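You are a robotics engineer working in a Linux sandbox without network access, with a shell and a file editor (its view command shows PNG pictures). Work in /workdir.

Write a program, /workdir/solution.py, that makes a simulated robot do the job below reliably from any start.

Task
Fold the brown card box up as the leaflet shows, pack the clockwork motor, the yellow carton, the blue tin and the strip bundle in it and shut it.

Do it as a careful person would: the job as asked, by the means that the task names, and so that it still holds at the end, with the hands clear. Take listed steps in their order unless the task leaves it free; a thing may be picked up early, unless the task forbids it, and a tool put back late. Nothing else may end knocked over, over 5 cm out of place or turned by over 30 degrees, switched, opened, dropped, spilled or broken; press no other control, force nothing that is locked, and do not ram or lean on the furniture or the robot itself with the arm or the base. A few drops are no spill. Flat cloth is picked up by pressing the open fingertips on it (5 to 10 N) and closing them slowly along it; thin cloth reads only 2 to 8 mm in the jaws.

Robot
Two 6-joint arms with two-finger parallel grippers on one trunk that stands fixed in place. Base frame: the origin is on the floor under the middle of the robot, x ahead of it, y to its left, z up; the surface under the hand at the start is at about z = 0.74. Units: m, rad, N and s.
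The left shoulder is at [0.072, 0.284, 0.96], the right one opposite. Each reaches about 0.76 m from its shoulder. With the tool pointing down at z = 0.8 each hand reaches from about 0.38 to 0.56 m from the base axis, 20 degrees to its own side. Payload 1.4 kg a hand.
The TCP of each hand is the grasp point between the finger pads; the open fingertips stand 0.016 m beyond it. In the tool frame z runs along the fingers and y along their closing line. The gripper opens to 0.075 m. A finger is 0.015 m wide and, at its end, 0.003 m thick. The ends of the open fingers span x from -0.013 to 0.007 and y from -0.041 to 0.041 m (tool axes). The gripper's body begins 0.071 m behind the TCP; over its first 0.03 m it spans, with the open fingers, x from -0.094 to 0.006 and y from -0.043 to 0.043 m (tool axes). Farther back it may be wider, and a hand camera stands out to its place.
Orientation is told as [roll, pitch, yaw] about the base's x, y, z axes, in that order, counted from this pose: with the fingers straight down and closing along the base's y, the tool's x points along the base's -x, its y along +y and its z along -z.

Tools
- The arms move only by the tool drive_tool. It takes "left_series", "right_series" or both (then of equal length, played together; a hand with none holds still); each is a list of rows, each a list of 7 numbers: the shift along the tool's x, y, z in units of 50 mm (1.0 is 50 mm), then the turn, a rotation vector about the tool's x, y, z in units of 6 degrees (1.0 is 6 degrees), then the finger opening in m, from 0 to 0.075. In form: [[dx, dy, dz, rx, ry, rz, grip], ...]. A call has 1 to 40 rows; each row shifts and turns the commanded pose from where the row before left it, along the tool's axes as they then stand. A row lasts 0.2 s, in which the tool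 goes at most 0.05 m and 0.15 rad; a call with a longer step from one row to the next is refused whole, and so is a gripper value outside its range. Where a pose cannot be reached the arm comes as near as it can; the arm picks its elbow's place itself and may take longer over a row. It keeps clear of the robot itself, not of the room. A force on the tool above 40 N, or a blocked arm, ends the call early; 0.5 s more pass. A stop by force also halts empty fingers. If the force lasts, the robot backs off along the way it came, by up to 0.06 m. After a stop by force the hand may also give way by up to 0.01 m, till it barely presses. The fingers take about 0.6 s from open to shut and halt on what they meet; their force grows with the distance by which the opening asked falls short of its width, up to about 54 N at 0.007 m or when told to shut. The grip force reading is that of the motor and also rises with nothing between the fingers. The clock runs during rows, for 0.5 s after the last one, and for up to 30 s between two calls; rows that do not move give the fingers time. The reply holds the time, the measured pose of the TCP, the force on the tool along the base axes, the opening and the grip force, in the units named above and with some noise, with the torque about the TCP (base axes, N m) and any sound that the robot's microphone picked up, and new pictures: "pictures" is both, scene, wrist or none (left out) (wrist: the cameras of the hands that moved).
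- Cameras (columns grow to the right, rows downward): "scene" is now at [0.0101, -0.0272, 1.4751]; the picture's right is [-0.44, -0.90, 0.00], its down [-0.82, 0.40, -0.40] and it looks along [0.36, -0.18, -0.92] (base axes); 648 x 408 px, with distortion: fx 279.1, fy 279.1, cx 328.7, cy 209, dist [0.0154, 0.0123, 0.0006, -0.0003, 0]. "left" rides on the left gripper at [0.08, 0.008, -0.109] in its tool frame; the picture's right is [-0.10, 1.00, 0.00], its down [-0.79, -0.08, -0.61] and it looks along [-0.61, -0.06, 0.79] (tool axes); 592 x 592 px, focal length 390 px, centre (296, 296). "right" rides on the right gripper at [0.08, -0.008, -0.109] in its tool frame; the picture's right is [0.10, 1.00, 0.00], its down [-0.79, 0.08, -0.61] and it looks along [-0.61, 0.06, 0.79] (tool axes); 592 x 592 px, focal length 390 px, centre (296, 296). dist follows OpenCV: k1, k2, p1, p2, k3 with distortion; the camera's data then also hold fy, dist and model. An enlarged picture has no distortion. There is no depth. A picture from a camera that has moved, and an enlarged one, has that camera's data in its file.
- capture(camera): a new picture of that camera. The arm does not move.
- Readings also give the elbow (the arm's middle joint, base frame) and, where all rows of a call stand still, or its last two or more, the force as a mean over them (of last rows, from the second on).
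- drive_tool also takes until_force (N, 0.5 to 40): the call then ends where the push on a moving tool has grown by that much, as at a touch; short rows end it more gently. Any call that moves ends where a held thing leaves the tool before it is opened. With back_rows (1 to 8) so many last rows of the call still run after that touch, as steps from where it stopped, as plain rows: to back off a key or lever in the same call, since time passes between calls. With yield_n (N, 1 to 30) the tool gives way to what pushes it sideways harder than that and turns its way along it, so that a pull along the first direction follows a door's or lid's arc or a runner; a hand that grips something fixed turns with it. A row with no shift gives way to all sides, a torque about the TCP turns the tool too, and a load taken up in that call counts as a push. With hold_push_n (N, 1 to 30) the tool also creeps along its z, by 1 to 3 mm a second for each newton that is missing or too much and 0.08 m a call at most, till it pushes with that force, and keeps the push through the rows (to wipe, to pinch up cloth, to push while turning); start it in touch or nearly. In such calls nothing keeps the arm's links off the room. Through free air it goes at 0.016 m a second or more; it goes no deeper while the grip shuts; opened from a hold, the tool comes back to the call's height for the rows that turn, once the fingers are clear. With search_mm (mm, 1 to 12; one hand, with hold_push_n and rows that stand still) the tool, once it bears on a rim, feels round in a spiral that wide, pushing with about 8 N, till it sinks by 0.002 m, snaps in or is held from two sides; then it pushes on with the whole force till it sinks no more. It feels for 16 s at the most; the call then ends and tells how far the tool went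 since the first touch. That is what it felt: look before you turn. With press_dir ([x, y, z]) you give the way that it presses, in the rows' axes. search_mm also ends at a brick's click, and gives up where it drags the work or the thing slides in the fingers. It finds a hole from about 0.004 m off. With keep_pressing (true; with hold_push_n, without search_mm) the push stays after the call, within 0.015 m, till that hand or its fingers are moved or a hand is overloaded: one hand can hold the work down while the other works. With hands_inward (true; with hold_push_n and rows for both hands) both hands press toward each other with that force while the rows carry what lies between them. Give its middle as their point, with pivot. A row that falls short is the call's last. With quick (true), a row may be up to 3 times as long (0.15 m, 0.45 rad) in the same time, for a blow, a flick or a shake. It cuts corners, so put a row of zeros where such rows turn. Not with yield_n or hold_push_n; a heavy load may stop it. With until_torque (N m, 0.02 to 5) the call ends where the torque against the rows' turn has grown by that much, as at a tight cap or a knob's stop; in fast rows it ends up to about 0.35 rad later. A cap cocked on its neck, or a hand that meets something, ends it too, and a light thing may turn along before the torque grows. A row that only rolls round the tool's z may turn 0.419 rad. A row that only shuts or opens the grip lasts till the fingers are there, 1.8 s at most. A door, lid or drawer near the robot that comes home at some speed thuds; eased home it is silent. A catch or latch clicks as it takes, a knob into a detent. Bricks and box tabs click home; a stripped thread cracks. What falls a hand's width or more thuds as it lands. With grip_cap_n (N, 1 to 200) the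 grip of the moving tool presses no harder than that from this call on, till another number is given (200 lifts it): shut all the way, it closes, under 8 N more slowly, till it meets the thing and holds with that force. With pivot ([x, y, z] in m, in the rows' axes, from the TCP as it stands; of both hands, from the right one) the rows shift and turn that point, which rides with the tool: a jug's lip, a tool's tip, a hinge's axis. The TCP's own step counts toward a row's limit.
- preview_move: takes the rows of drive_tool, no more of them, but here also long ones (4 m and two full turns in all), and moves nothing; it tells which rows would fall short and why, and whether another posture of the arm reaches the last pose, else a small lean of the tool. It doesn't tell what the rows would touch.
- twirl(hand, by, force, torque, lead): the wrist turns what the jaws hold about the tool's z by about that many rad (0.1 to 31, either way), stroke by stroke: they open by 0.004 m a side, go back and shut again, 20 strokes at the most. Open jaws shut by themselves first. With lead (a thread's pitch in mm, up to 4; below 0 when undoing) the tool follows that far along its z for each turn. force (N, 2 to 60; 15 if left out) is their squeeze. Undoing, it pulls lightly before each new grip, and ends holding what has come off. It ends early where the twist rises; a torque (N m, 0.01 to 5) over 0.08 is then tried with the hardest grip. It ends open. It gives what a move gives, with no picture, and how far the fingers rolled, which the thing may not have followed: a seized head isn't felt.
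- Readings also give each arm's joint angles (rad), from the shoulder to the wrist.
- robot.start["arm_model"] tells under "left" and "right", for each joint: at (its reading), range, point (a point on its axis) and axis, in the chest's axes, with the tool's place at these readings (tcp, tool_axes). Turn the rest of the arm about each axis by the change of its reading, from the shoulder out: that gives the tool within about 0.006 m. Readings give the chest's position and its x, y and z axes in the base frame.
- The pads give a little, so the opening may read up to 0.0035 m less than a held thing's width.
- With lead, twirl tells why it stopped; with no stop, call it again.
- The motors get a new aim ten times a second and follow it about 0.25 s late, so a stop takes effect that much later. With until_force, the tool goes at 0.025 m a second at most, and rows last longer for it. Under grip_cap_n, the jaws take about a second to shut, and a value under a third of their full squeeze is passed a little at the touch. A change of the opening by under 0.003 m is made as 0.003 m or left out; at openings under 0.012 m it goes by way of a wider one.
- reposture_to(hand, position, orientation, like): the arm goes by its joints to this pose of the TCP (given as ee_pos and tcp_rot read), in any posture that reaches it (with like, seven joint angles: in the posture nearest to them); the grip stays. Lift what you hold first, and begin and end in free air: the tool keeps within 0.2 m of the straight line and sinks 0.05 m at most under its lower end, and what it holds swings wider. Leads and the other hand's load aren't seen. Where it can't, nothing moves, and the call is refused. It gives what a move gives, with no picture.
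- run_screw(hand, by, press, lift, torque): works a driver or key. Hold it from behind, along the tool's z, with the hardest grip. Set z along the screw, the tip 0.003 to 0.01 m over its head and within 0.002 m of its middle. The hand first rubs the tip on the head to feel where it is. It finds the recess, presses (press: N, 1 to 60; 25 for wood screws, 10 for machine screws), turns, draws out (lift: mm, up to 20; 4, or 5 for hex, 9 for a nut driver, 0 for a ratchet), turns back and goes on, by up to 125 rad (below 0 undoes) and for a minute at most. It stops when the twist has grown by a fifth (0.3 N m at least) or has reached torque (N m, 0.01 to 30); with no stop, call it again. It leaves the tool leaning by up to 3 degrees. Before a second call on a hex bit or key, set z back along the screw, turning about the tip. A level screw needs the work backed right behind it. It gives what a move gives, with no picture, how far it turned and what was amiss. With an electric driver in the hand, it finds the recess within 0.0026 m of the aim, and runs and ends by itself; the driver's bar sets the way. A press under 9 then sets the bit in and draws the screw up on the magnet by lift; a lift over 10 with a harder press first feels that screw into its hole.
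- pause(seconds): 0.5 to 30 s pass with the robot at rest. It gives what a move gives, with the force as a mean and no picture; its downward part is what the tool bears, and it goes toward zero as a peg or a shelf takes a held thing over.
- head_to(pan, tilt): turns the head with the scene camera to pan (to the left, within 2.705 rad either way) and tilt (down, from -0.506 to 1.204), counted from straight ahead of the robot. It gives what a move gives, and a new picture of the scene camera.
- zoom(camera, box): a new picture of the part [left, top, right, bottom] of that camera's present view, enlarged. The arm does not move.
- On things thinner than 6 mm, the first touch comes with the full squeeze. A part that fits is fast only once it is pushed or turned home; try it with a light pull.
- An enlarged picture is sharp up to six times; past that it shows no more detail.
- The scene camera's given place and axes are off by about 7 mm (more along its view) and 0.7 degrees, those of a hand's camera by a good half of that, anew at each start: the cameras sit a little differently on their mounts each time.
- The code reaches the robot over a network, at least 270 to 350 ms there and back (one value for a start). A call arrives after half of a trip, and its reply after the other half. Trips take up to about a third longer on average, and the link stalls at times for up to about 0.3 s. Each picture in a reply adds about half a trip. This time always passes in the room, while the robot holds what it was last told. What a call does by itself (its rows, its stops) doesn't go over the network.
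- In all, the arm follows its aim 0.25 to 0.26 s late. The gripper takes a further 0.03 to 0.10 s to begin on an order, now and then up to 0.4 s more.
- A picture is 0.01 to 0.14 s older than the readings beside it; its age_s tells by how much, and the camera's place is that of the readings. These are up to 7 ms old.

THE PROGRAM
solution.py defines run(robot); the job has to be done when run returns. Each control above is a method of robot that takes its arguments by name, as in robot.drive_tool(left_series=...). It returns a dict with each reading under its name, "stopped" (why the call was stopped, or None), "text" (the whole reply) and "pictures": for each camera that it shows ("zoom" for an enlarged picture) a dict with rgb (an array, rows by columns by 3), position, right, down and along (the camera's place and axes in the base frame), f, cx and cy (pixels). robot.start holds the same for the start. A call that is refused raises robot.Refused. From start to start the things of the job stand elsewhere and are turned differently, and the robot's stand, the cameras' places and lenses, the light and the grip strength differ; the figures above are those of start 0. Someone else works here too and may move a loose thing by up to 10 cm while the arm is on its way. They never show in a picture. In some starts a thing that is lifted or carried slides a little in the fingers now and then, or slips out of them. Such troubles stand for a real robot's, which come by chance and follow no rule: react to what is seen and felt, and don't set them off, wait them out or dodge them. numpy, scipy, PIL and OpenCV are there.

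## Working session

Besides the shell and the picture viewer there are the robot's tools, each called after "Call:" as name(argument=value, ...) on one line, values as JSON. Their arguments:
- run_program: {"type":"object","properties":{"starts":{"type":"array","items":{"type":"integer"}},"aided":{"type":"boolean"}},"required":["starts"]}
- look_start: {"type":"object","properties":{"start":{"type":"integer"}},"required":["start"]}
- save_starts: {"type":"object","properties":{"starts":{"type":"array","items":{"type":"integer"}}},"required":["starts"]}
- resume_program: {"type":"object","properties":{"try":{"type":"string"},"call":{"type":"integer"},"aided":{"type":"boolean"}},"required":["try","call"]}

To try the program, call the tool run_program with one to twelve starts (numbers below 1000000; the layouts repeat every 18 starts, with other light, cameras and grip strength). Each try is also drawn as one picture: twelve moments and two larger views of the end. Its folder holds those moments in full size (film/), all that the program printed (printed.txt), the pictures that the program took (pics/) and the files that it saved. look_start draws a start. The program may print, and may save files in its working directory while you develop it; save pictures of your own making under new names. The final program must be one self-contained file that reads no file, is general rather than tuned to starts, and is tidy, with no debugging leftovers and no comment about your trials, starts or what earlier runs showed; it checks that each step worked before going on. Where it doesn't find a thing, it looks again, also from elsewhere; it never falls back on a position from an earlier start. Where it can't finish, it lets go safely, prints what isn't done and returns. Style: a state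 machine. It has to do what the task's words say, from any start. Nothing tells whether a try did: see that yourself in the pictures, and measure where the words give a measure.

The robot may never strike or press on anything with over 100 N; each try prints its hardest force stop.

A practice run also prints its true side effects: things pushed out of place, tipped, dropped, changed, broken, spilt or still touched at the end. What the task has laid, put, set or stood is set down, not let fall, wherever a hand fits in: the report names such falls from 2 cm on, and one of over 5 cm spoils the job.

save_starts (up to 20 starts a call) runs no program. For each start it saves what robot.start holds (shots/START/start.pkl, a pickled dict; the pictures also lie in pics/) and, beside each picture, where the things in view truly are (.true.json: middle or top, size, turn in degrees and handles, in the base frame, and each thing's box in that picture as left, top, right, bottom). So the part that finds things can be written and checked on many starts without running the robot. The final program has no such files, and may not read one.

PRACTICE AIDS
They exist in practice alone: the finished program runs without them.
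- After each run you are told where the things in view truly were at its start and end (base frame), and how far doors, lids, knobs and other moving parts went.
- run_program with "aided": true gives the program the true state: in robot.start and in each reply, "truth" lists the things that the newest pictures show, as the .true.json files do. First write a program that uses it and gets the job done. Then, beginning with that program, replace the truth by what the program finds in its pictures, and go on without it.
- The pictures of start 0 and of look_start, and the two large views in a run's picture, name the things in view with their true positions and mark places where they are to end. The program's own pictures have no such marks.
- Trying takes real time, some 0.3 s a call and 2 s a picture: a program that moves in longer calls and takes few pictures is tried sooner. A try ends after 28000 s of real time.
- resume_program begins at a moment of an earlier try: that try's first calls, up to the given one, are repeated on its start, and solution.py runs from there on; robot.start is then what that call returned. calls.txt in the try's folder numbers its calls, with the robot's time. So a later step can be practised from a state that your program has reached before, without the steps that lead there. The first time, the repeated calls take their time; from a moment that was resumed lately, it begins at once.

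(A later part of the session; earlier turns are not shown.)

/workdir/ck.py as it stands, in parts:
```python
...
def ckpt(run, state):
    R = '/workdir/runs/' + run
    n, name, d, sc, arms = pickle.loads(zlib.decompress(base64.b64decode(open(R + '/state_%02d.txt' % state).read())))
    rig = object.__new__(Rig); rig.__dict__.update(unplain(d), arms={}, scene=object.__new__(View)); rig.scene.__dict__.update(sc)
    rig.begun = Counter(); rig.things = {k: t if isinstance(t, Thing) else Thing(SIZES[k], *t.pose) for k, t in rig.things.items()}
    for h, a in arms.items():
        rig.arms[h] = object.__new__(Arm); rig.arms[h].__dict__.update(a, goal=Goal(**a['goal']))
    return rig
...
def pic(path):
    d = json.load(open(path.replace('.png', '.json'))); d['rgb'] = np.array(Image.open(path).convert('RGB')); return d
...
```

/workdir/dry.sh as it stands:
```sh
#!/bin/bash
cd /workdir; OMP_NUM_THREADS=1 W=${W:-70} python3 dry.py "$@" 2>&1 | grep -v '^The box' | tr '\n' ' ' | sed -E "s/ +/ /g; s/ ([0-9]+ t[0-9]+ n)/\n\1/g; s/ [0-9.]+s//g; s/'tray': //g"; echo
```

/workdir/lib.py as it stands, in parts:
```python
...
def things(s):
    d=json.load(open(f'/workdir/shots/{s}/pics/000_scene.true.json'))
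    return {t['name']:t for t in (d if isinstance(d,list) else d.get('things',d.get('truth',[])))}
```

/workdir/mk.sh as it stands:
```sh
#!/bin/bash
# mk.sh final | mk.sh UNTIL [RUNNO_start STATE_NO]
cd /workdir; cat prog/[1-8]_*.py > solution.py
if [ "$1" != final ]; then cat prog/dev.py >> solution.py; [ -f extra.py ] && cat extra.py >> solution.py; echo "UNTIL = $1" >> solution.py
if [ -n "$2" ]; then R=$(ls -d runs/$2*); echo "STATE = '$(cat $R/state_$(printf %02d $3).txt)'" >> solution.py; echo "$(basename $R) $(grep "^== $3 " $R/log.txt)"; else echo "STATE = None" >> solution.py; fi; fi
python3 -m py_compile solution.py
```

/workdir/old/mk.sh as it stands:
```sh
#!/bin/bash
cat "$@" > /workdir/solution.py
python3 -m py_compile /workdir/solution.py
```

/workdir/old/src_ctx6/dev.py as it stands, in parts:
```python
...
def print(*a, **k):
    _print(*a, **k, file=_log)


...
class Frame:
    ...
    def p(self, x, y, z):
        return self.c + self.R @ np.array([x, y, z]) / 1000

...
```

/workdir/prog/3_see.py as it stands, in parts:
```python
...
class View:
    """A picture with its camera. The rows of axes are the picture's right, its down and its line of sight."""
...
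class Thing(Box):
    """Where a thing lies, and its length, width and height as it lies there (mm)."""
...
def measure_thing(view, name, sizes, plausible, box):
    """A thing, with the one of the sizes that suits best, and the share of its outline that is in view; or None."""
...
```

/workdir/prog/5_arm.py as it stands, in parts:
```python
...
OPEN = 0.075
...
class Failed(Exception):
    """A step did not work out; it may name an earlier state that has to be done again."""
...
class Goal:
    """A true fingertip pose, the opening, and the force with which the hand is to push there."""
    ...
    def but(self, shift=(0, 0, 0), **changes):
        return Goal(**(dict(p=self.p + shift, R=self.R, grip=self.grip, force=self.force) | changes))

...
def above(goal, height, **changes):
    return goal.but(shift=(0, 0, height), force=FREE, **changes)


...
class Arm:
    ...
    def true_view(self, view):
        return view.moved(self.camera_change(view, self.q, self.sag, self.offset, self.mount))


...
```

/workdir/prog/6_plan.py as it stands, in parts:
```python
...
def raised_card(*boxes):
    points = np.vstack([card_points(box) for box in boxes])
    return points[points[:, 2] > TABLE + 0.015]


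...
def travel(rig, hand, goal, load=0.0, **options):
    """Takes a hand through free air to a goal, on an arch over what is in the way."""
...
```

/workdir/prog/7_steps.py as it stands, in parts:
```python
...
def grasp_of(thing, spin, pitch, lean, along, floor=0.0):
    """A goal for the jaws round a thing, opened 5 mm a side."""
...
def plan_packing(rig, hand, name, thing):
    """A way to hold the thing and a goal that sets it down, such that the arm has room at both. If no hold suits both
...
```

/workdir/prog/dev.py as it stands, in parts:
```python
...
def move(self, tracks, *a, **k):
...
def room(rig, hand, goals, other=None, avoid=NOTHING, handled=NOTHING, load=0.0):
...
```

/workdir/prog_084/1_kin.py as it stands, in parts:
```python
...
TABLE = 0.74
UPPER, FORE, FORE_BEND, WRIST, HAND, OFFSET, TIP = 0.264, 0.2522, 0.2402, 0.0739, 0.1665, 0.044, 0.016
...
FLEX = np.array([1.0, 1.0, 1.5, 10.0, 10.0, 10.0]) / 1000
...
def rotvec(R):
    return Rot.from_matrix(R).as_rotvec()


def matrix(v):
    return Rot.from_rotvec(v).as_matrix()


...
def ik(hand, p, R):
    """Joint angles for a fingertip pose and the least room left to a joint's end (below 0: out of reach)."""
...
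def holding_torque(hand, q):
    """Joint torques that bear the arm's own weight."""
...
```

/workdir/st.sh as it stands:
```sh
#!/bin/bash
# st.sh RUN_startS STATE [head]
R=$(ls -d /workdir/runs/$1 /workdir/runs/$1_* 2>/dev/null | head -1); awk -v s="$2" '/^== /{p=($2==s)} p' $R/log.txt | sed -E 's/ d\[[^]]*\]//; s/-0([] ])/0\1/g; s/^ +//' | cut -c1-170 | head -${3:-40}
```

```bash
cd /workdir && for k in 19 20 21; do ./st.sh 090_start86 $k 160 | grep -E 'pack |seen|FAIL|heard|\] ?o[1-6].*\| .*[A-Z]|[ \[][0-9]\]e|[12][0-9]\]e'; done | grep -v '[12][0-9][0-9]\]e' | head -40
```

```text
== 19 pack the yellow carton call 450 t0
# heard: thud
seen head carton 161 -241 37 s0.95 err 2 0 1
pack left [317. 304.  27.] (0, -8, 0, -9.0) to -39 31 0 spare 10/13 room 15 8 8.3s
seen hand carton 161 -244 34 s0.97 err 2 3 -2
. 460 l[169 -238 4]e[-1 0 1]F[0 0 -1]o74.4 | 0 0 0 
. 461 l[170 -238 3]e[0 0 -1]F[0 0 1]o41.5 | 0 0 0 
. 464 l[-28 31 19]e[0 0 0]F[0 0 0]o41.5 | 0 0 0 
. 465 l[-27 31 5]e[1 0 1]F[0 0 -1]o41.5 | 0 0 0 
. 466 l[-26 31 6]e[2 0 -1]F[0 0 0]o52.4 | 0 0 0 
seen head carton -40 30 0 s1.01 err 2 0 -1
== 20 pack the blue tin call 472 t1158
seen head tin -29 -180 143 s1.02 err 1 0 55
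pack left [493. 210. 133.] (240, -8, 0, 0) to -33 -32 100 spare 9/18 room 47 3 5.4s
seen hand tin -28 -181 46 s1.02 err -1 1 -42
. 478 l[-29 -179 7]e[-2 1 4]F[0 0 -1]o72.5 | 0 0 0 
. 479 l[-27 -178 4]e[-1 2 1]F[0 0 0]o47.1 | 0 0 0 
. 482 l[-31 -34 19]e[0 -1 1]F[0 0 0]o47.1 | 0 0 0 
. 483 l[-33 -31 8]e[-2 1 3]F[0 0 -2]o47.1 | 0 -1 0 
. 484 l[-32 -30 9]e[-1 3 3]F[0 0 -1]o57.0 | -2 -3 0 
seen head tin -36 -30 131 s1.01 err 2 0 87
== 21 pack the strip bundle call 490 t1195
seen head bundle -146 544 10 s0.97 err -4 3 -1
!pack right [ 479. -521.    0.] (0, 0, 0, 0) to 30 -26 150 spare 8/9 room 27 0 3.0s
seen hand bundle -149 546 12 s0.94 err -1 1 0
. 496 r[-145 547 6]e[0 0 3]F[0 0 -1]o45.0 | 0 0 0 
. 497 r[-145 547 3]e[0 0 0]F[0 0 0]o12.4 | 0 0 0 
. 500 r[30 -27 18]e[3 -2 0]F[0 0 0]o12.4 | 0 0 0 
. 501 r[31 -25 8]e[4 0 4]F[-1 0 -3]o12.4 | 0 0 0 
. 502 r[31 -24 8]e[3 1 2]F[-1 0 -1]o22.6 | 0 -1 0 
seen head bundle 32 -29 147 s0.69 err 3 3 -4
```

```bash
cd /workdir && cat > extra.py <<'EOF'
_sd = set_down; DONE = []
_ho = holds_of
def holds_of(size): return {h: c for h, c in _ho(size).items() if DONE or h == (270, -32, 0, 0)}
def set_down(rig, hand, goal):
    A = rig.arms[hand]
    if DONE: return _sd(rig, hand, goal)
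    DONE.append(1); B = rig.box
    opts = [grasp_of(Thing((62, 22, 42), 0.38, 0.25, yaw), 270, 58, 0, 0) for yaw in range(0, 360, 30)]
    opts = [Goal(np.r_[g.p[:2], TABLE + 0.028], g.R) for g in opts]
    g = max(opts, key=lambda g: room(rig, hand, [g, above(g, .08)], avoid=raised_card(B)))
    travel(rig, hand, above(g, 0.08), load=0.035); rig.move({hand: [g]}, pace=0.015, rest=2)
    rig.move({hand: [g.but(grip=OPEN)]}, rest=4, grip_cap_n=200)
    rig.move({hand: [g.but(grip=OPEN, shift=0.07 * Z)]})
    raise Failed('staged')
EOF
./mk.sh 99 084_start86 19
```

```text
084_start86 == 19 pack the yellow carton call 450 t1076
```

Call:
resume_program(try="084_start86", call=450, aided=true)

```text
start 86: the program ran to its end; ended at 1328 s after 106 calls; force stops 0; side effects: none; picture: runs/091_start86/film.png
truly, at the start (base frame, m): brown card box middle [0.501, -0.092, 0.741], turned 151.0 degrees; clockwork motor middle [0.66, -0.449, 0.751], turned 59.0 degrees; brown card box inside top [0.5, -0.093, 0.743], turned 151.0 degrees; yellow carton middle [0.641, 0.14, 0.751], turned 89.0 degrees; blue tin middle [0.492, 0.21, 0.751], turned -102.0 degrees; strip bundle middle [0.483, -0.524, 0.748], turned 1.0 degrees; brown card box right lid wing middle [0.301, -0.228, 0.741], turned to 0.0 degrees (shut 90.0, open 0.0); brown card box right side middle [0.397, -0.033, 0.741], turned to 0.0 degrees (shut 90.0, open 0.0); brown card box lid middle [0.397, -0.278, 0.741], turned to 0.0 degrees (shut 90.0, open 0.0); brown card box right back ear middle [0.345, -0.127, 0.741], turned to 0.0 degrees (shut 90.0, open 0.0); brown card box lid flap middle [0.348, -0.364, 0.741], turned to 0.0 degrees (shut 90.0, open 0.0); brown card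 box right front ear middle [0.45, 0.06, 0.741], turned to -0.0 degrees (shut 90.0, open 0.0); brown card box back wall middle [0.448, -0.187, 0.741], turned to -0.0 degrees (shut 90.0, open 0.0); brown card box left lid wing middle [0.489, -0.334, 0.741], turned to 0.0 degrees (shut 90.0, open 0.0); brown card box left back ear middle [0.552, -0.244, 0.741], turned to 0.0 degrees (shut 90.0, open 0.0); brown card box front wall middle [0.555, 0.004, 0.741], turned to -0.0 degrees (shut 90.0, open 0.0)
truly, at the end (base frame, m): brown card box middle [0.433, 0.046, 0.741], turned 170.0 degrees; clockwork motor middle [0.388, 0.02, 0.754], turned -12.0 degrees; yellow carton middle [0.462, 0.009, 0.754], turned 171.0 degrees; blue tin middle [0.473, 0.069, 0.754], turned -14.0 degrees; strip bundle middle [0.406, 0.076, 0.751], turned 140.0 degrees; brown card box wall top middle [0.446, 0.123, 0.797], turned to 87.1 degrees (shut 90.0, open 0.0); brown card box front wall middle [0.447, 0.127, 0.769], turned to 89.5 degrees (shut 90.0, open 0.0); brown card box inner wall middle [0.445, 0.12, 0.77], turned to 92.2 degrees (shut 90.0, open 0.0); brown card box lid flap middle [0.445, 0.115, 0.768], turned to 85.7 degrees (shut 90.0, open 0.0); brown card box right side middle [0.343, 0.061, 0.769], turned to 89.7 degrees (shut 90.0, open 0.0); brown card box right lid wing middle [0.347, 0.056, 0.772], turned to 92.0 degrees (shut 90.0, open 0.0); brown card box lid middle [0.432, 0.039, 0.794], turned to 94.1 degrees (shut 90.0, open 0.0); brown card box right back ear middle [0.358, -0.02, 0.769], turned to 91.1 degrees (shut 90.0, open 0.0); brown card box left lid wing middle [0.517, 0.027, 0.772], turned to 92.7 degrees (shut 90.0, open 0.0); brown card box left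 side middle [0.523, 0.03, 0.769], turned to 89.7 degrees (shut 90.0, open 0.0); brown card box back wall middle [0.419, -0.036, 0.769], turned to 88.0 degrees (shut 90.0, open 0.0)
truly, parts that move: brown card box right lid wing turns from 90 (shut) to 0 (open) degrees: 0 at the start, 0 to 92 on the way, 92 at the end; brown card box right side turns from 90 (shut) to 0 (open) degrees: 0 at the start, 0 to 89.7 on the way, 89.7 at the end; brown card box lid turns from 90 (shut) to 0 (open) degrees: 0 at the start, 0 to 94.2 on the way, 94.1 at the end; brown card box right back ear turns from 90 (shut) to 0 (open) degrees: 0 at the start, 0 to 93.3 on the way, 91.1 at the end; brown card box lid flap turns from 90 (shut) to 0 (open) degrees: 0 at the start, 0 to 118.4 on the way, 85.7 at the end; brown card box right front ear turns from 90 (shut) to 0 (open) degrees: -0 at the start, -0 to 89.6 on the way, 89.6 at the end; brown card box back wall turns from 90 (shut) to 0 (open) degrees: -0 at the start, -0 to 90.6 on the way, 88 at the end; brown card box left lid wing turns from 90 (shut) to 0 (open) degrees: 0 at the start, 0 to 92.7 on the way, 92.7 at the end
pack the yellow carton: staged
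The box is folded, packed and shut.
```

```bash
cd /workdir && rm extra.py; for k in 19 20 21; do ./st.sh 091_start86 $k 160 | grep -E 'pack |seen|FAIL|heard|\] ?o[1-6].*\| .*[A-Z]|[ \[][0-9]\]e|[12][0-9]\]e'; done | grep -v '[12][0-9][0-9]\]e' | head -36
```

```text
== 19 pack the yellow carton call 450 t0
seen head carton -188 -137 102 s0.94 err 0 -1 3
!pack left [641. 139.  92.] (270, -32, 0, 0) to -39 31 0 spare 10/13 room 10 0 1.4s
seen hand carton -188 -139 99 s0.95 err 0 1 0
. 456 l[-189 -138 9]e[-1 1 4]F[-1 0 -1]o72.8 | 0 0 0 
. 457 l[-188 -137 7]e[0 1 2]F[0 0 -1]o61.1 | 0 0 0 
!FAIL pack the yellow carton staged
seen head carton 44 -154 39 s0.96 err 2 0 0
pack left [416. 197.  28.] (0, -24, 0, 0) to -39 31 0 spare 10/13 room 17 7 4.2s
seen hand carton 44 -155 37 s0.97 err 2 1 -1
. 473 l[43 -155 7]e[-1 -1 3]F[-1 0 -2]o73.5 | 0 0 0 
. 474 l[45 -154 6]e[1 0 1]F[0 0 -1]o41.8 | 0 0 0 
. 477 l[-38 30 20]e[1 -1 0]F[0 0 0]o41.8 | 0 0 0 
. 478 l[-35 29 8]e[4 -2 2]F[-1 0 -3]o41.8 | 0 0 0 
. 479 l[-39 31 10]e[0 0 3]F[-1 0 -1]o51.8 | 0 0 0 
seen head carton -37 28 1 s1.00 err 3 0 -1
== 20 pack the blue tin call 485 t1151
seen head tin -29 -180 12 s1.02 err 1 -1 -76
pack left [493. 209.   2.] (240, -8, 0, 0) to -33 -32 100 spare 9/16 room 35 2 5.5s
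seen hand tin -28 -179 10 s1.02 err 0 -1 -78
. 491 l[-31 -182 8]e[-1 -1 4]F[0 0 -1]o73.8 | 0 0 0 
. 492 l[-29 -182 4]e[0 -1 0]F[0 0 0]o47.4 | 0 0 0 
. 495 l[-31 -33 18]e[0 0 0]F[0 0 0]o47.4 | 0 0 0 
. 496 l[-33 -31 7]e[-2 2 3]F[0 0 -2]o47.4 | 0 -1 0 
. 497 l[-32 -30 8]e[-1 3 1]F[0 0 0]o57.3 | -2 -4 0 
seen head tin -37 -29 155 s1.01 err 2 0 -20
== 21 pack the strip bundle call 503 t1193
seen head bundle -143 545 10 s0.97 err -4 3 -1
!pack right [ 479. -521.    0.] (0, 0, 0, 0) to 30 -26 150 spare 8/8 room 27 0 2.4s
seen hand bundle -145 548 11 s0.94 err -2 0 0
. 509 r[-143 549 7]e[-1 0 4]F[0 0 -1]o45.0 | 0 -1 -1 
. 510 r[-143 549 6]e[0 0 3]F[0 0 -1]o12.4 | 0 -1 -1 
. 513 r[30 -24 16]e[2 1 -2]F[0 0 0]o12.4 | 0 -1 -1 
. 514 r[29 -25 11]e[2 -1 7]F[-1 0 -3]o12.4 | 0 -1 -1 
. 515 r[28 -24 9]e[1 1 3]F[0 0 -1]o22.6 | 0 -1 -1 
seen head bundle 30 -30 148 s0.69 err 4 5 -2
```

```bash
cd /workdir && ./st.sh 091_start86 19 18 | tail -11; ./st.sh 089_start86 19 16 | tail -9
```

```text
. 457 l[-188 -137 7]e[0 1 2]F[0 0 -1]o61.1 | 0 0 0 
. 458 l[-184 -139 66]e[4 0 -9]F[1 0 2]o61.1 | 0 0 0 
~ 459 l[75 -183 105]e[0 0 -3]F[1 -1 1]o61.1 | 0 0 0 
. 460 l[67 -181 44]e[-8 2 16]F[2 -1 -1]o61.1 | 0 0 0 
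# the left forearm leant on something, up to 27 N
. 461 l[64 -182 46]e[-11 2 18]F[3 -2 -1]o75.0 | 0 0 0 
# the left forearm leant on something, up to 19 N
. 462 l[75 -184 99]e[0 0 1]F[-2 1 -1]o75.0 | 0 0 0 
# the left forearm leant on something, up to 17 N
. 463 l[75 -184 98]e[0 -1 0]F[-1 1 0] | 0 0 0 
!FAIL pack the yellow carton staged
. 457 l[-188 -138 7]e[0 1 2]F[0 0 0]o61.1 | 0 0 0 
. 458 l[-184 -139 66]e[4 -1 -9]F[1 0 2]o61.1 | 0 0 0 
~ 459 l[93 -202 104]e[1 -2 -4]F[3 -1 3]o61.1 | 0 0 0 
stop ['left'] stopped in row 8 (left hand): the held thing left the tool; 
. 461 l[91 -200 27]e[0 0 -1]F[1 0 1]o12.7 | 0 0 0 
. 462 l[90 -200 28]e[-1 0 0]F[1 0 0]o75.0 | 0 0 0 
. 463 l[139 -218 90]e[-1 -1 0]F[1 0 1]o75.0 | 0 0 0 
. 464 l[139 -218 90]e[-1 -1 0]F[1 0 1] | 0 0 0 
!FAIL pack the yellow carton staged
```

```bash
cd /workdir && python3 - <<'EOF'
from ck import *
rig = ckpt('084_start86', 19); A = rig.arms['left']
for n in (521, 531, 541):
    v = View(pic('runs/084_start86/pics/%d_left.png' % n), rig.gain['left'])
    Rt = v.axes.T @ np.array([[-0.10, 1.00, 0.00], [-0.79, -0.08, -0.61], [-0.61, -0.06, 0.79]]); Rt = matrix(rotvec(Rt))
    p = v.position - Rt @ [0.08, 0.008, -0.109] + TIP * Rt[:, 2]
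    A.q = ik('left', p, Rt)[0]; A.sag = FLEX * holding_torque('left', A.q)
    t, s = measure_thing(A.true_view(v), 'yellow carton', [(62, 42, 22), (62, 22, 42)], lambda p: True, rig.box)
    print(t.size, t.pose, s)
rig.things['yellow carton'] = t
print(plan_packing(rig, 'left', 'yellow carton', t)[0])
EOF
./mk.sh 99; ./dry.sh | cut -c1-200
```

```text
(62, 22, 42) [ 0.568  0.063 55.5  ] 0.8486654420681559
(62, 22, 42) [ 0.567  0.063 54.8  ] 0.8576221782838888
(62, 22, 42) [ 0.568  0.065 54.8  ] 0.9059096028912343
(0, -24, -8, 0)
0 t1022 n385 {} 14T[0.37, 0.035, 175, 8, 30, 70] 6 14T[0.37, 0.035, 175, 8, 30, 70] 6 15T[0.37, 0.1, 155, 8, 0, 55] 25 16T[0.37, 0.035, 170, -5] 25
1 t1020 n380 {} 14T[0.43, 0.035, 170, 8, 30, 55] 25 15T[0.43, 0.035, 155, 8, 0, 55] 25 17T[0.43, 0.035, 170, 12, 0] 25
2 t1014 n380 {} 14T[0.43, 0.035, 170, 8, 30, 55] 25 15T[0.43, 0.035, 155, 8, 0, 55] 25 17T[0.43, 0.035, 170, 12, 0] 25 19:!pack left [ 690. 99. -100.] (90, -48, -8, 0) to -39 -32 170 spare 6/2
3 t1025 n382 {} 13T[0.43, 0.035, 170, 15] 25 15T[0.43, 0.035, 155, 8, 0, 55] 25 17T[0.43, 0.035, 170, 12, 0] 25
4 t976 n363 {} 13T[0.43, 0.14, 170, 25] 25 17T[0.43, 0.07, 165, 12, 0] 17
5 t987 n373 {} 14T[0.43, 0.035, 170, 8, 30, 55] 25 15T[0.43, 0.035, 155, 8, 0, 55] 25 17T[0.43, 0.035, 170, 12, 0] 25
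6 t987 n373 {} 14T[0.43, 0.035, 170, 8, 30, 55] 25 15T[0.43, 0.035, 155, 8, 0, 55] 25 17T[0.43, 0.035, 170, 12, 0] 25
7 t988 n371 {} 14T[0.43, 0.035, 170, 8, 30, 55] 25 15T[0.43, 0.035, 155, 8, 0, 55] 25 17T[0.43, 0.035, 170, 12, 0] 25
8 t989 n373 {} 14T[0.43, 0.035, 170, 8, 30, 55] 25 15T[0.43, 0.035, 155, 8, 0, 55] 25 17T[0.43, 0.035, 170, 12, 0] 25
9 t995 n373 {} 14T[0.43, 0.035, 170, 8, 30, 55] 25 15T[0.43, 0.035, 155, 8, 0, 55] 25 17T[0.43, 0.035, 170, 12, 0] 25
10 t1005 n373 {} 14T[0.43, 0.035, 170, 8, 30, 55] 25 15T[0.43, 0.035, 155, 8, 0, 55] 25 17T[0.43, 0.035, 170, 12, 0] 25
11 t982 n371 {} 14T[0.43, 0.035, 170, 8, 30, 55] 25 15T[0.43, 0.035, 155, 8, 0, 55] 25 17T[0.43, 0.035, 170, 12, 0] 25
12 t985 n371 {} 14T[0.43, 0.035, 170, 8, 30, 55] 25 15T[0.43, 0.035, 155, 8, 0, 55] 25 17T[0.43, 0.035, 170, 12, 0] 25
13 t1049 n397 {} 5:!arrange:lleaf@1 [38, 20, 50] -1 14T[0.43, 0.035, 170, 8, 30, 70] 12 15T[0.43, 0.035, 155, 8, 0, 55] 25 17T[0.43, 0.035, 170, 12, 0] 25
14 t1021 n380 {} 14T[0.43, 0.035, 170, 8, 30, 55] 25 15T[0.43, 0.035, 155, 8, 0, 55] 25 17T[0.43, 0.035, 170, 12, 0] 25
15 t982 n363 {} 15T[0.43, 0.035, 155, 8, 0, 55] 25 17T[0.41, 0.07, 170, 12, 0] 16
16 t1050 n397 {} 9:!! {lbody: -4} call 183 14T[0.43, 0.1, 170, 8, 30, 55] 24 15T[0.43, 0.035, 155, 8, 0, 55] 25 17T[0.43, 0.035, 170, 12, 0] 25
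17 t988 n372 {} 14T[0.43, 0.035, 170, 8, 30, 55] 25 15T[0.43, 0.035, 155, 8, 0, 55] 25 17T[0.43, 0.035, 170, 12, 0] 25 
```

Call:
run_program(starts=[90,92,94,95,96,97,98,100,103,104,106,107], aided=true)

```text
start 90: the program ran to its end; ended at 1246 s after 537 calls; force stops 0; side effects: none; picture: runs/092_start90/film.png
truly, at the start (base frame, m): brown card box middle [0.297, -0.152, 0.741], turned -154.0 degrees; clockwork motor middle [0.271, -0.538, 0.751], turned 14.0 degrees; brown card box inside top [0.298, -0.154, 0.743], turned -154.0 degrees; yellow carton middle [0.513, 0.089, 0.751], turned 65.0 degrees; blue tin middle [0.27, 0.195, 0.751], turned 128.0 degrees; strip bundle middle [0.391, -0.525, 0.748], turned 58.0 degrees; brown card box right lid wing middle [0.293, -0.394, 0.741], turned to 0.0 degrees (shut 90.0, open 0.0); brown card box right back ear middle [0.236, -0.301, 0.741], turned to 0.0 degrees (shut 90.0, open 0.0); brown card box wall top middle [0.237, -0.026, 0.741], turned to -0.0 degrees (shut 90.0, open 0.0); brown card box inner wall middle [0.223, 0.002, 0.741], turned to -0.0 degrees (shut 90.0, open 0.0); brown card box front wall middle [0.25, -0.054, 0.741], turned to -0.0 degrees (shut 90.0, open 0.0); brown card box lid middle [0.389, -0.345, 0.741], turned to 0.0 degrees (shut 90.0, open 0.0); brown card box back wall middle [0.344, -0.251, 0.741], turned to -0.0 degrees (shut 90.0, open 0.0); brown card box left front ear middle [0.358, -0.004, 0.741], turned to -0.0 degrees (shut 90.0, open 0.0); brown card box right side middle [0.19, -0.204, 0.741], turned to 0.0 degrees (shut 90.0, open 0.0); brown card box lid flap middle [0.432, -0.434, 0.741], turned to 0.0 degrees (shut 90.0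, open 0.0)
truly, at the end (base frame, m): brown card box middle [0.422, -0.031, 0.741], turned 171.0 degrees; blue tin middle [0.397, 0.002, 0.754], turned -21.0 degrees; brown card box wall top middle [0.435, 0.046, 0.797], turned to 83.3 degrees (shut 90.0, open 0.0); brown card box front wall middle [0.436, 0.05, 0.769], turned to 89.5 degrees (shut 90.0, open 0.0); brown card box inner wall middle [0.434, 0.043, 0.77], turned to 95.9 degrees (shut 90.0, open 0.0); brown card box lid flap middle [0.434, 0.038, 0.767], turned to 85.2 degrees (shut 90.0, open 0.0); leaflet middle [0.652, -0.301, 0.873], turned -94.0 degrees; brown card box right side middle [0.332, -0.016, 0.769], turned to 89.7 degrees (shut 90.0, open 0.0); brown card box right lid wing middle [0.337, -0.022, 0.772], turned to 91.9 degrees (shut 90.0, open 0.0); brown card box lid middle [0.421, -0.038, 0.793], turned to 94.6 degrees (shut 90.0, open 0.0); brown card box back wall middle [0.409, -0.113, 0.769], turned to 87.9 degrees (shut 90.0, open 0.0)
truly, parts that move: brown card box right lid wing turns from 90 (shut) to 0 (open) degrees: 0 at the start, 0 to 154.5 on the way, 91.9 at the end; brown card box right back ear turns from 90 (shut) to 0 (open) degrees: 0 at the start, -27.9 to 158.5 on the way, 89.5 at the end; brown card box wall top turns from 90 (shut) to 0 (open) degrees: -0 at the start, -0.1 to 96.7 on the way, 83.3 at the end; brown card box inner wall turns from 90 (shut) to 0 (open) degrees: -0 at the start, -0 to 108.9 on the way, 95.9 at the end; brown card box front wall turns from 90 (shut) to 0 (open) degrees: -0 at the start, -0 to 90.3 on the way, 89.5 at the end; brown card box lid turns from 90 (shut) to 0 (open) degrees: 0 at the start, -2.2 to 94.6 on the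 way, 94.6 at the end; brown card box back wall turns from 90 (shut) to 0 (open) degrees: -0 at the start, -0 to 90.5 on the way, 87.9 at the end; brown card box left front ear turns from 90 (shut) to 0 (open) degrees: -0 at the start, -27.9 to 152.4 on the way, 89.6 at the end
The box is folded, packed and shut.

start 92: the program ran to its end; ended at 1262 s after 540 calls; force stops 0; side effects: none; picture: runs/092_start92/film.png
truly, at the start (base frame, m): brown card box middle [0.449, -0.075, 0.741], turned -172.0 degrees; clockwork motor middle [0.658, -0.474, 0.751], turned 61.0 degrees; brown card box inside top [0.449, -0.077, 0.743], turned -172.0 degrees; yellow carton middle [0.69, 0.099, 0.751], turned -100.0 degrees; blue tin middle [0.521, 0.272, 0.751], turned 71.0 degrees; strip bundle middle [0.493, -0.555, 0.748], turned -41.0 degrees; brown card box right back ear middle [0.346, -0.198, 0.741], turned to 0.0 degrees (shut 90.0, open 0.0); brown card box right lid wing middle [0.372, -0.305, 0.741], turned to 0.0 degrees (shut 90.0, open 0.0); brown card box right front ear middle [0.316, 0.015, 0.741], turned to -0.0 degrees (shut 90.0, open 0.0); brown card box right side middle [0.331, -0.092, 0.741], turned to 0.0 degrees (shut 90.0, open 0.0); brown card box back wall middle [0.465, -0.183, 0.741], turned to -0.0 degrees (shut 90.0, open 0.0); brown card box lid middle [0.479, -0.286, 0.741], turned to 0.0 degrees (shut 90.0, open 0.0); brown card box wall top middle [0.43, 0.064, 0.741], turned to -0.0 degrees (shut 90.0, open 0.0); brown card box inner wall middle [0.425, 0.094, 0.741], turned to -0.0 degrees (shut 90.0, open 0.0); brown card box front wall middle [0.434, 0.033, 0.741], turned to -0.0 degrees (shut 90.0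, open 0.0); brown card box lid flap middle [0.493, -0.385, 0.741], turned to 0.0 degrees (shut 90.0, open 0.0)
truly, at the end (base frame, m): brown card box middle [0.432, 0.044, 0.741], turned 171.0 degrees; blue tin middle [0.469, 0.071, 0.754], turned -139.0 degrees; brown card box wall top middle [0.444, 0.121, 0.797], turned to 85.5 degrees (shut 90.0, open 0.0); brown card box front wall middle [0.445, 0.125, 0.769], turned to 89.5 degrees (shut 90.0, open 0.0); brown card box inner wall middle [0.444, 0.117, 0.77], turned to 93.8 degrees (shut 90.0, open 0.0); brown card box lid flap middle [0.443, 0.113, 0.767], turned to 85.3 degrees (shut 90.0, open 0.0); brown card box right side middle [0.342, 0.058, 0.769], turned to 89.7 degrees (shut 90.0, open 0.0); brown card box right lid wing middle [0.346, 0.053, 0.772], turned to 91.9 degrees (shut 90.0, open 0.0); brown card box lid middle [0.431, 0.037, 0.793], turned to 94.5 degrees (shut 90.0, open 0.0); brown card box right back ear middle [0.358, -0.024, 0.769], turned to 90.4 degrees (shut 90.0, open 0.0); brown card box left lid wing middle [0.516, 0.026, 0.772], turned to 92.6 degrees (shut 90.0, open 0.0); brown card box left side middle [0.523, 0.03, 0.769], turned to 89.7 degrees (shut 90.0, open 0.0); brown card box back wall middle [0.419, -0.038, 0.769], turned to 87.9 degrees (shut 90.0, open 0.0)
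truly, parts that move: brown card box right back ear turns from 90 (shut) to 0 (open) degrees: 0 at the start, -28 to 161.5 on the way, 90.4 at the end; brown card box right lid wing turns from 90 (shut) to 0 (open) degrees: 0 at the start, 0 to 154.3 on the way, 91.9 at the end; brown card box right front ear turns from 90 (shut) to 0 (open) degrees: -0 at the start, -28 to 152.3 on the way, 89.6 at the end; brown card box right side turns from 90 (shut) to 0 (open) degrees: 0 at the start, 0 to 147 on the way, 89.7 at the end; brown card box back wall turns from 90 (shut) to 0 (open) degrees: -0 at the start, -0 to 90.5 on the way, 87.9 at the end; brown card box lid turns from 90 (shut) to 0 (open) degrees: 0 at the start, -1.4 to 94.5 on the way, 94.5 at the end; brown card box wall top turns from 90 (shut) to 0 (open) degrees: -0 at the start, -0.1 to 98.3 on the way, 85.5 at the end; brown card box inner wall turns from 90 (shut) to 0 (open) degrees: -0 at the start, -0 to 107.7 on the way, 93.8 at the end
pack the yellow carton: a move was cut short: stopped in row 4 (left hand): the held thing left the tool; the commanded pose is now the measured one
The box is folded, packed and shut.

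start 94: the program ran to its end; ended at 1175 s after 498 calls; force stops 0; side effects: none; picture: runs/092_start94/film.png
truly, at the start (base frame, m): brown card box middle [0.484, 0.087, 0.741], turned 160.0 degrees; clockwork motor middle [0.403, -0.293, 0.751], turned 142.0 degrees; brown card box inside top [0.484, 0.086, 0.743], turned 160.0 degrees; yellow carton middle [0.389, 0.336, 0.751], turned 94.0 degrees; blue tin middle [0.531, 0.376, 0.751], turned -179.0 degrees; strip bundle middle [0.586, -0.312, 0.748], turned -15.0 degrees; brown card box right lid wing middle [0.309, -0.08, 0.741], turned to 0.0 degrees (shut 90.0, open 0.0); brown card box right side middle [0.372, 0.128, 0.741], turned to -0.0 degrees (shut 90.0, open 0.0); brown card box right front ear middle [0.409, 0.229, 0.741], turned to -0.0 degrees (shut 90.0, open 0.0); brown card box lid middle [0.412, -0.113, 0.741], turned to -0.0 degrees (shut 90.0, open 0.0); brown card box lid flap middle [0.378, -0.207, 0.741], turned to 0.0 degrees (shut 90.0, open 0.0); brown card box right back ear middle [0.336, 0.026, 0.741], turned to 0.0 degrees (shut 90.0, open 0.0); brown card box back wall middle [0.447, -0.015, 0.741], turned to -0.0 degrees (shut 90.0, open 0.0); brown card box front wall middle [0.521, 0.19, 0.741], turned to -0.0 degrees (shut 90.0, open 0.0); brown card box wall top middle [0.532, 0.219, 0.741], turned to -0.0 degrees (shut 90.0, open 0.0); brown card box inner wall middle [0.542, 0.248, 0.741], turned to -0.0 degrees (shut 90.0, open 0.0)
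truly, at the end (base frame, m): brown card box middle [0.41, 0.079, 0.741], turned 170.0 degrees; blue tin middle [0.446, 0.106, 0.754], turned 157.0 degrees; brown card box wall top middle [0.423, 0.156, 0.797], turned to 84.5 degrees (shut 90.0, open 0.0); brown card box front wall middle [0.424, 0.159, 0.769], turned to 89.5 degrees (shut 90.0, open 0.0); brown card box inner wall middle [0.423, 0.152, 0.77], turned to 94.7 degrees (shut 90.0, open 0.0); brown card box lid flap middle [0.422, 0.148, 0.767], turned to 85.3 degrees (shut 90.0, open 0.0); brown card box right side middle [0.319, 0.095, 0.769], turned to 89.7 degrees (shut 90.0, open 0.0); brown card box right lid wing middle [0.324, 0.09, 0.772], turned to 91.7 degrees (shut 90.0, open 0.0); brown card box lid middle [0.408, 0.072, 0.793], turned to 94.5 degrees (shut 90.0, open 0.0); brown card box left lid wing middle [0.494, 0.059, 0.772], turned to 92.2 degrees (shut 90.0, open 0.0); brown card box left side middle [0.5, 0.063, 0.769], turned to 89.7 degrees (shut 90.0, open 0.0); brown card box right back ear middle [0.335, 0.013, 0.769], turned to 90.2 degrees (shut 90.0, open 0.0)
truly, parts that move: brown card box right lid wing turns from 90 (shut) to 0 (open) degrees: 0 at the start, 0 to 154.1 on the way, 91.7 at the end; brown card box right side turns from 90 (shut) to 0 (open) degrees: -0 at the start, -0.7 to 147.6 on the way, 89.7 at the end; brown card box right front ear turns from 90 (shut) to 0 (open) degrees: -0 at the start, -30.3 to 157.4 on the way, 89.6 at the end; brown card box lid turns from 90 (shut) to 0 (open) degrees: -0 at the start, -2.1 to 94.6 on the way, 94.5 at the end; brown card box lid flap turns from 90 (shut) to 0 (open) degrees: 0 at the start, -14.9 to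 132.8 on the way, 85.3 at the end; brown card box right back ear turns from 90 (shut) to 0 (open) degrees: 0 at the start, -30.2 to 160.2 on the way, 90.2 at the end; brown card box back wall turns from 90 (shut) to 0 (open) degrees: -0 at the start, -0 to 90.5 on the way, 87.9 at the end; brown card box front wall turns from 90 (shut) to 0 (open) degrees: -0 at the start, -0 to 90.6 on the way, 89.5 at the end
The box is folded, packed and shut.

start 95: the program ran to its end; ended at 1318 s after 544 calls; force stops 0; side effects: none; picture: runs/092_start95/film.png
truly, at the start (base frame, m): brown card box middle [0.406, -0.016, 0.741], turned -170.0 degrees; clockwork motor middle [0.646, -0.328, 0.751], turned 173.0 degrees; brown card box inside top [0.406, -0.018, 0.743], turned -170.0 degrees; yellow carton middle [0.293, 0.322, 0.751], turned 83.0 degrees; blue tin middle [0.36, 0.245, 0.751], turned 101.0 degrees; strip bundle middle [0.418, -0.434, 0.748], turned 124.0 degrees; brown card box right lid wing middle [0.336, -0.248, 0.741], turned to 0.0 degrees (shut 90.0, open 0.0); brown card box right back ear middle [0.307, -0.143, 0.741], turned to 0.0 degrees (shut 90.0, open 0.0); brown card box lid middle [0.442, -0.226, 0.741], turned to 0.0 degrees (shut 90.0, open 0.0); brown card box back wall middle [0.425, -0.124, 0.741], turned to -0.0 degrees (shut 90.0, open 0.0); brown card box right front ear middle [0.27, 0.069, 0.741], turned to -0.0 degrees (shut 90.0, open 0.0); brown card box right side middle [0.288, -0.037, 0.741], turned to 0.0 degrees (shut 90.0, open 0.0); brown card box lid flap middle [0.459, -0.324, 0.741], turned to 0.0 degrees (shut 90.0, open 0.0); brown card box front wall middle [0.387, 0.091, 0.741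], turned to -0.0 degrees (shut 90.0, open 0.0); brown card box wall top middle [0.382, 0.122, 0.741], turned to -0.0 degrees (shut 90.0, open 0.0); brown card box inner wall middle [0.377, 0.152, 0.741], turned to -0.0 degrees (shut 90.0, open 0.0)
truly, at the end (base frame, m): brown card box middle [0.433, 0.048, 0.741], turned 173.0 degrees; blue tin middle [0.476, 0.068, 0.754], turned -2.0 degrees; brown card box wall top middle [0.444, 0.125, 0.797], turned to 86.1 degrees (shut 90.0, open 0.0); brown card box front wall middle [0.444, 0.129, 0.769], turned to 89.5 degrees (shut 90.0, open 0.0); brown card box inner wall middle [0.443, 0.122, 0.77], turned to 93.1 degrees (shut 90.0, open 0.0); brown card box lid flap middle [0.442, 0.117, 0.767], turned to 85.3 degrees (shut 90.0, open 0.0); brown card box right side middle [0.342, 0.06, 0.769], turned to 89.7 degrees (shut 90.0, open 0.0); brown card box right lid wing middle [0.347, 0.054, 0.772], turned to 92.0 degrees (shut 90.0, open 0.0); brown card box lid middle [0.432, 0.041, 0.793], turned to 94.5 degrees (shut 90.0, open 0.0)
truly, parts that move: brown card box right lid wing turns from 90 (shut) to 0 (open) degrees: 0 at the start, 0 to 154.6 on the way, 92 at the end; brown card box right back ear turns from 90 (shut) to 0 (open) degrees: 0 at the start, -28.6 to 158.3 on the way, 90.7 at the end; brown card box lid turns from 90 (shut) to 0 (open) degrees: 0 at the start, -0.8 to 94.6 on the way, 94.5 at the end; brown card box back wall turns from 90 (shut) to 0 (open) degrees: -0 at the start, -0 to 90.5 on the way, 87.9 at the end; brown card box right front ear turns from 90 (shut) to 0 (open) degrees: -0 at the start, -28.7 to 153.5 on the way, 89.6 at the end; brown card box right side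 turns from 90 (shut) to 0 (open) degrees: 0 at the start, 0 to 147.2 on the way, 89.7 at the end; brown card box lid flap turns from 90 (shut) to 0 (open) degrees: 0 at the start, -16.6 to 132.9 on the way, 85.3 at the end; brown card box front wall turns from 90 (shut) to 0 (open) degrees: -0 at the start, -0 to 90.6 on the way, 89.5 at the end
pack the strip bundle: the jaws did not get the strip bundle
The box is folded, packed and shut.

start 96: the program ran to its end; ended at 1237 s after 542 calls; force stops 0; side effects: none; picture: runs/092_start96/film.png
truly, at the start (base frame, m): brown card box middle [0.349, -0.141, 0.741], turned -149.0 degrees; clockwork motor middle [0.495, -0.612, 0.751], turned 144.0 degrees; brown card box inside top [0.349, -0.143, 0.743], turned -149.0 degrees; yellow carton middle [0.306, 0.21, 0.751], turned 127.0 degrees; blue tin middle [0.434, 0.238, 0.751], turned 32.0 degrees; strip bundle middle [0.256, -0.485, 0.748], turned 65.0 degrees; brown card box inner wall middle [0.26, 0.004, 0.741], turned to -0.0 degrees (shut 90.0, open 0.0); brown card box wall top middle [0.276, -0.022, 0.741], turned to -0.0 degrees (shut 90.0, open 0.0); brown card box front wall middle [0.292, -0.048, 0.741], turned to -0.0 degrees (shut 90.0, open 0.0); brown card box left front ear middle [0.394, 0.013, 0.741], turned to -0.0 degrees (shut 90.0, open 0.0); brown card box right front ear middle [0.191, -0.111, 0.741], turned to -0.0 degrees (shut 90.0, open 0.0); brown card box right back ear middle [0.303, -0.295, 0.741], turned to 0.0 degrees (shut 90.0, open 0.0); brown card box left side middle [0.45, -0.079, 0.741], turned to 0.0 degrees (shut 90.0, open 0.0); brown card box right side middle [0.247, -0.203, 0.741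], turned to 0.0 degrees (shut 90.0, open 0.0); brown card box right lid wing middle [0.369, -0.383, 0.741], turned to 0.0 degrees (shut 90.0, open 0.0); brown card box back wall middle [0.406, -0.234, 0.741], turned to -0.0 degrees (shut 90.0, open 0.0)
truly, at the end (base frame, m): brown card box middle [0.432, 0.04, 0.741], turned 171.0 degrees; yellow carton middle [0.464, 0.002, 0.754], turned 171.0 degrees; blue tin middle [0.468, 0.064, 0.754], turned -43.0 degrees; strip bundle middle [0.403, 0.068, 0.751], turned -39.0 degrees; brown card box wall top middle [0.445, 0.118, 0.797], turned to 84.4 degrees (shut 90.0, open 0.0); brown card box front wall middle [0.446, 0.121, 0.769], turned to 89.5 degrees (shut 90.0, open 0.0); brown card box inner wall middle [0.444, 0.114, 0.77], turned to 94.8 degrees (shut 90.0, open 0.0); brown card box lid flap middle [0.444, 0.11, 0.767], turned to 85.2 degrees (shut 90.0, open 0.0); brown card box right side middle [0.342, 0.055, 0.769], turned to 89.7 degrees (shut 90.0, open 0.0); brown card box right lid wing middle [0.346, 0.05, 0.772], turned to 92.1 degrees (shut 90.0, open 0.0); brown card box lid middle [0.431, 0.033, 0.793], turned to 94.6 degrees (shut 90.0, open 0.0); brown card box right back ear middle [0.358, -0.027, 0.769], turned to 89.5 degrees (shut 90.0, open 0.0); brown card box left lid wing middle [0.516, 0.022, 0.772], turned to 92.7 degrees (shut 90.0, open 0.0); brown card box left side middle [0.523, 0.025, 0.769], turned to 89.7 degrees (shut 90.0, open 0.0); brown card box back wall middle [0.419, -0.041, 0.769], turned to 87.9 degrees (shut 90.0, open 0.0)
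truly, parts that move: brown card box inner wall turns from 90 (shut) to 0 (open) degrees: -0 at the start, -0 to 108.9 on the way, 94.8 at the end; brown card box wall top turns from 90 (shut) to 0 (open) degrees: -0 at the start, -0.1 to 96.7 on the way, 84.4 at the end; brown card box front wall turns from 90 (shut) to 0 (open) degrees: -0 at the start, -0 to 90 on the way, 89.5 at the end; brown card box left front ear turns from 90 (shut) to 0 (open) degrees: -0 at the start, -27.9 to 150.2 on the way, 89.6 at the end; brown card box right front ear turns from 90 (shut) to 0 (open) degrees: -0 at the start, -35 to 153.3 on the way, 89.6 at the end; brown card box right back ear turns from 90 (shut) to 0 (open) degrees: 0 at the start, -35 to 156.1 on the way, 89.5 at the end; brown card box left side turns from 90 (shut) to 0 (open) degrees: 0 at the start, 0 to 147 on the way, 89.7 at the end; brown card box right side turns from 90 (shut) to 0 (open) degrees: 0 at the start, 0 to 148.8 on the way, 89.7 at the end
pack the clockwork motor: a move was cut short: stopped in row 4 (right hand): the held thing left the tool; the commanded pose is now the measured one
The box is folded, packed and shut.

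start 97: the program ran to its end; ended at 1220 s after 507 calls; force stops 0; side effects: none; picture: runs/092_start97/film.png
truly, at the start (base frame, m): brown card box middle [0.473, -0.009, 0.741], turned -167.0 degrees; clockwork motor middle [0.606, -0.429, 0.751], turned 19.0 degrees; brown card box inside top [0.473, -0.011, 0.743], turned -167.0 degrees; blue tin middle [0.461, 0.289, 0.751], turned -83.0 degrees; strip bundle middle [0.522, -0.508, 0.748], turned 36.0 degrees; brown card box right front ear middle [0.333, 0.07, 0.741], turned to -0.0 degrees (shut 90.0, open 0.0); brown card box right side middle [0.356, -0.035, 0.741], turned to 0.0 degrees (shut 90.0, open 0.0); brown card box front wall middle [0.449, 0.097, 0.741], turned to -0.0 degrees (shut 90.0, open 0.0); brown card box wall top middle [0.442, 0.127, 0.741], turned to -0.0 degrees (shut 90.0, open 0.0); brown card box inner wall middle [0.436, 0.157, 0.741], turned to -0.0 degrees (shut 90.0, open 0.0); brown card box right back ear middle [0.38, -0.14, 0.741], turned to 0.0 degrees (shut 90.0, open 0.0); brown card box right lid wing middle [0.414, -0.244, 0.741], turned to 0.0 degrees (shut 90.0, open 0.0); brown card box back wall middle [0.496, -0.116, 0.741], turned to -0.0 degrees (shut 90.0, open 0.0); brown card box left front ear middle [0.566, 0.121, 0.741], turned to -0.0 degrees (shut 90.0, open 0.0); brown card box left side middle [0.589, 0.017, 0.741], turned to 0.0 degrees (shut 90.0, open 0.0); brown card box lid flap middle [0.541, -0.315, 0.741], turned to 0.0 degrees (shut 90.0, open 0.0)
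truly, at the end (base frame, m): brown card box middle [0.431, 0.038, 0.741], turned 170.0 degrees; blue tin middle [0.404, 0.072, 0.754], turned -173.0 degrees; brown card box wall top middle [0.444, 0.115, 0.797], turned to 83.2 degrees (shut 90.0, open 0.0); brown card box front wall middle [0.445, 0.119, 0.769], turned to 89.5 degrees (shut 90.0, open 0.0); brown card box inner wall middle [0.444, 0.112, 0.77], turned to 96.0 degrees (shut 90.0, open 0.0); brown card box lid flap middle [0.443, 0.107, 0.767], turned to 85.3 degrees (shut 90.0, open 0.0); brown card box right side middle [0.34, 0.054, 0.769], turned to 89.7 degrees (shut 90.0, open 0.0); brown card box right lid wing middle [0.345, 0.049, 0.772], turned to 91.9 degrees (shut 90.0, open 0.0); brown card box lid middle [0.43, 0.031, 0.793], turned to 94.5 degrees (shut 90.0, open 0.0)
truly, parts that move: brown card box right front ear turns from 90 (shut) to 0 (open) degrees: -0 at the start, -28.2 to 155.8 on the way, 89.6 at the end; brown card box right side turns from 90 (shut) to 0 (open) degrees: 0 at the start, -0.9 to 147.1 on the way, 89.7 at the end; brown card box front wall turns from 90 (shut) to 0 (open) degrees: -0 at the start, -0 to 90.4 on the way, 89.5 at the end; brown card box wall top turns from 90 (shut) to 0 (open) degrees: -0 at the start, -0 to 97.1 on the way, 83.2 at the end; brown card box inner wall turns from 90 (shut) to 0 (open) degrees: -0 at the start, -0 to 110.2 on the way, 96 at the end; brown card box right back ear turns from 90 (shut) to 0 (open) degrees: 0 at the start, -28.1 to 157.2 on the way, 90.4 at the end; brown card box right lid wing turns from 90 (shut) to 0 (open) degrees: 0 at the start, 0 to 154.3 on the way, 91.9 at the end; brown card box back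 wall turns from 90 (shut) to 0 (open) degrees: -0 at the start, -0 to 90.5 on the way, 87.9 at the end
The box is folded, packed and shut.

start 98: the program ran to its end; ended at 1207 s after 511 calls; force stops 0; side effects: none; picture: runs/092_start98/film.png
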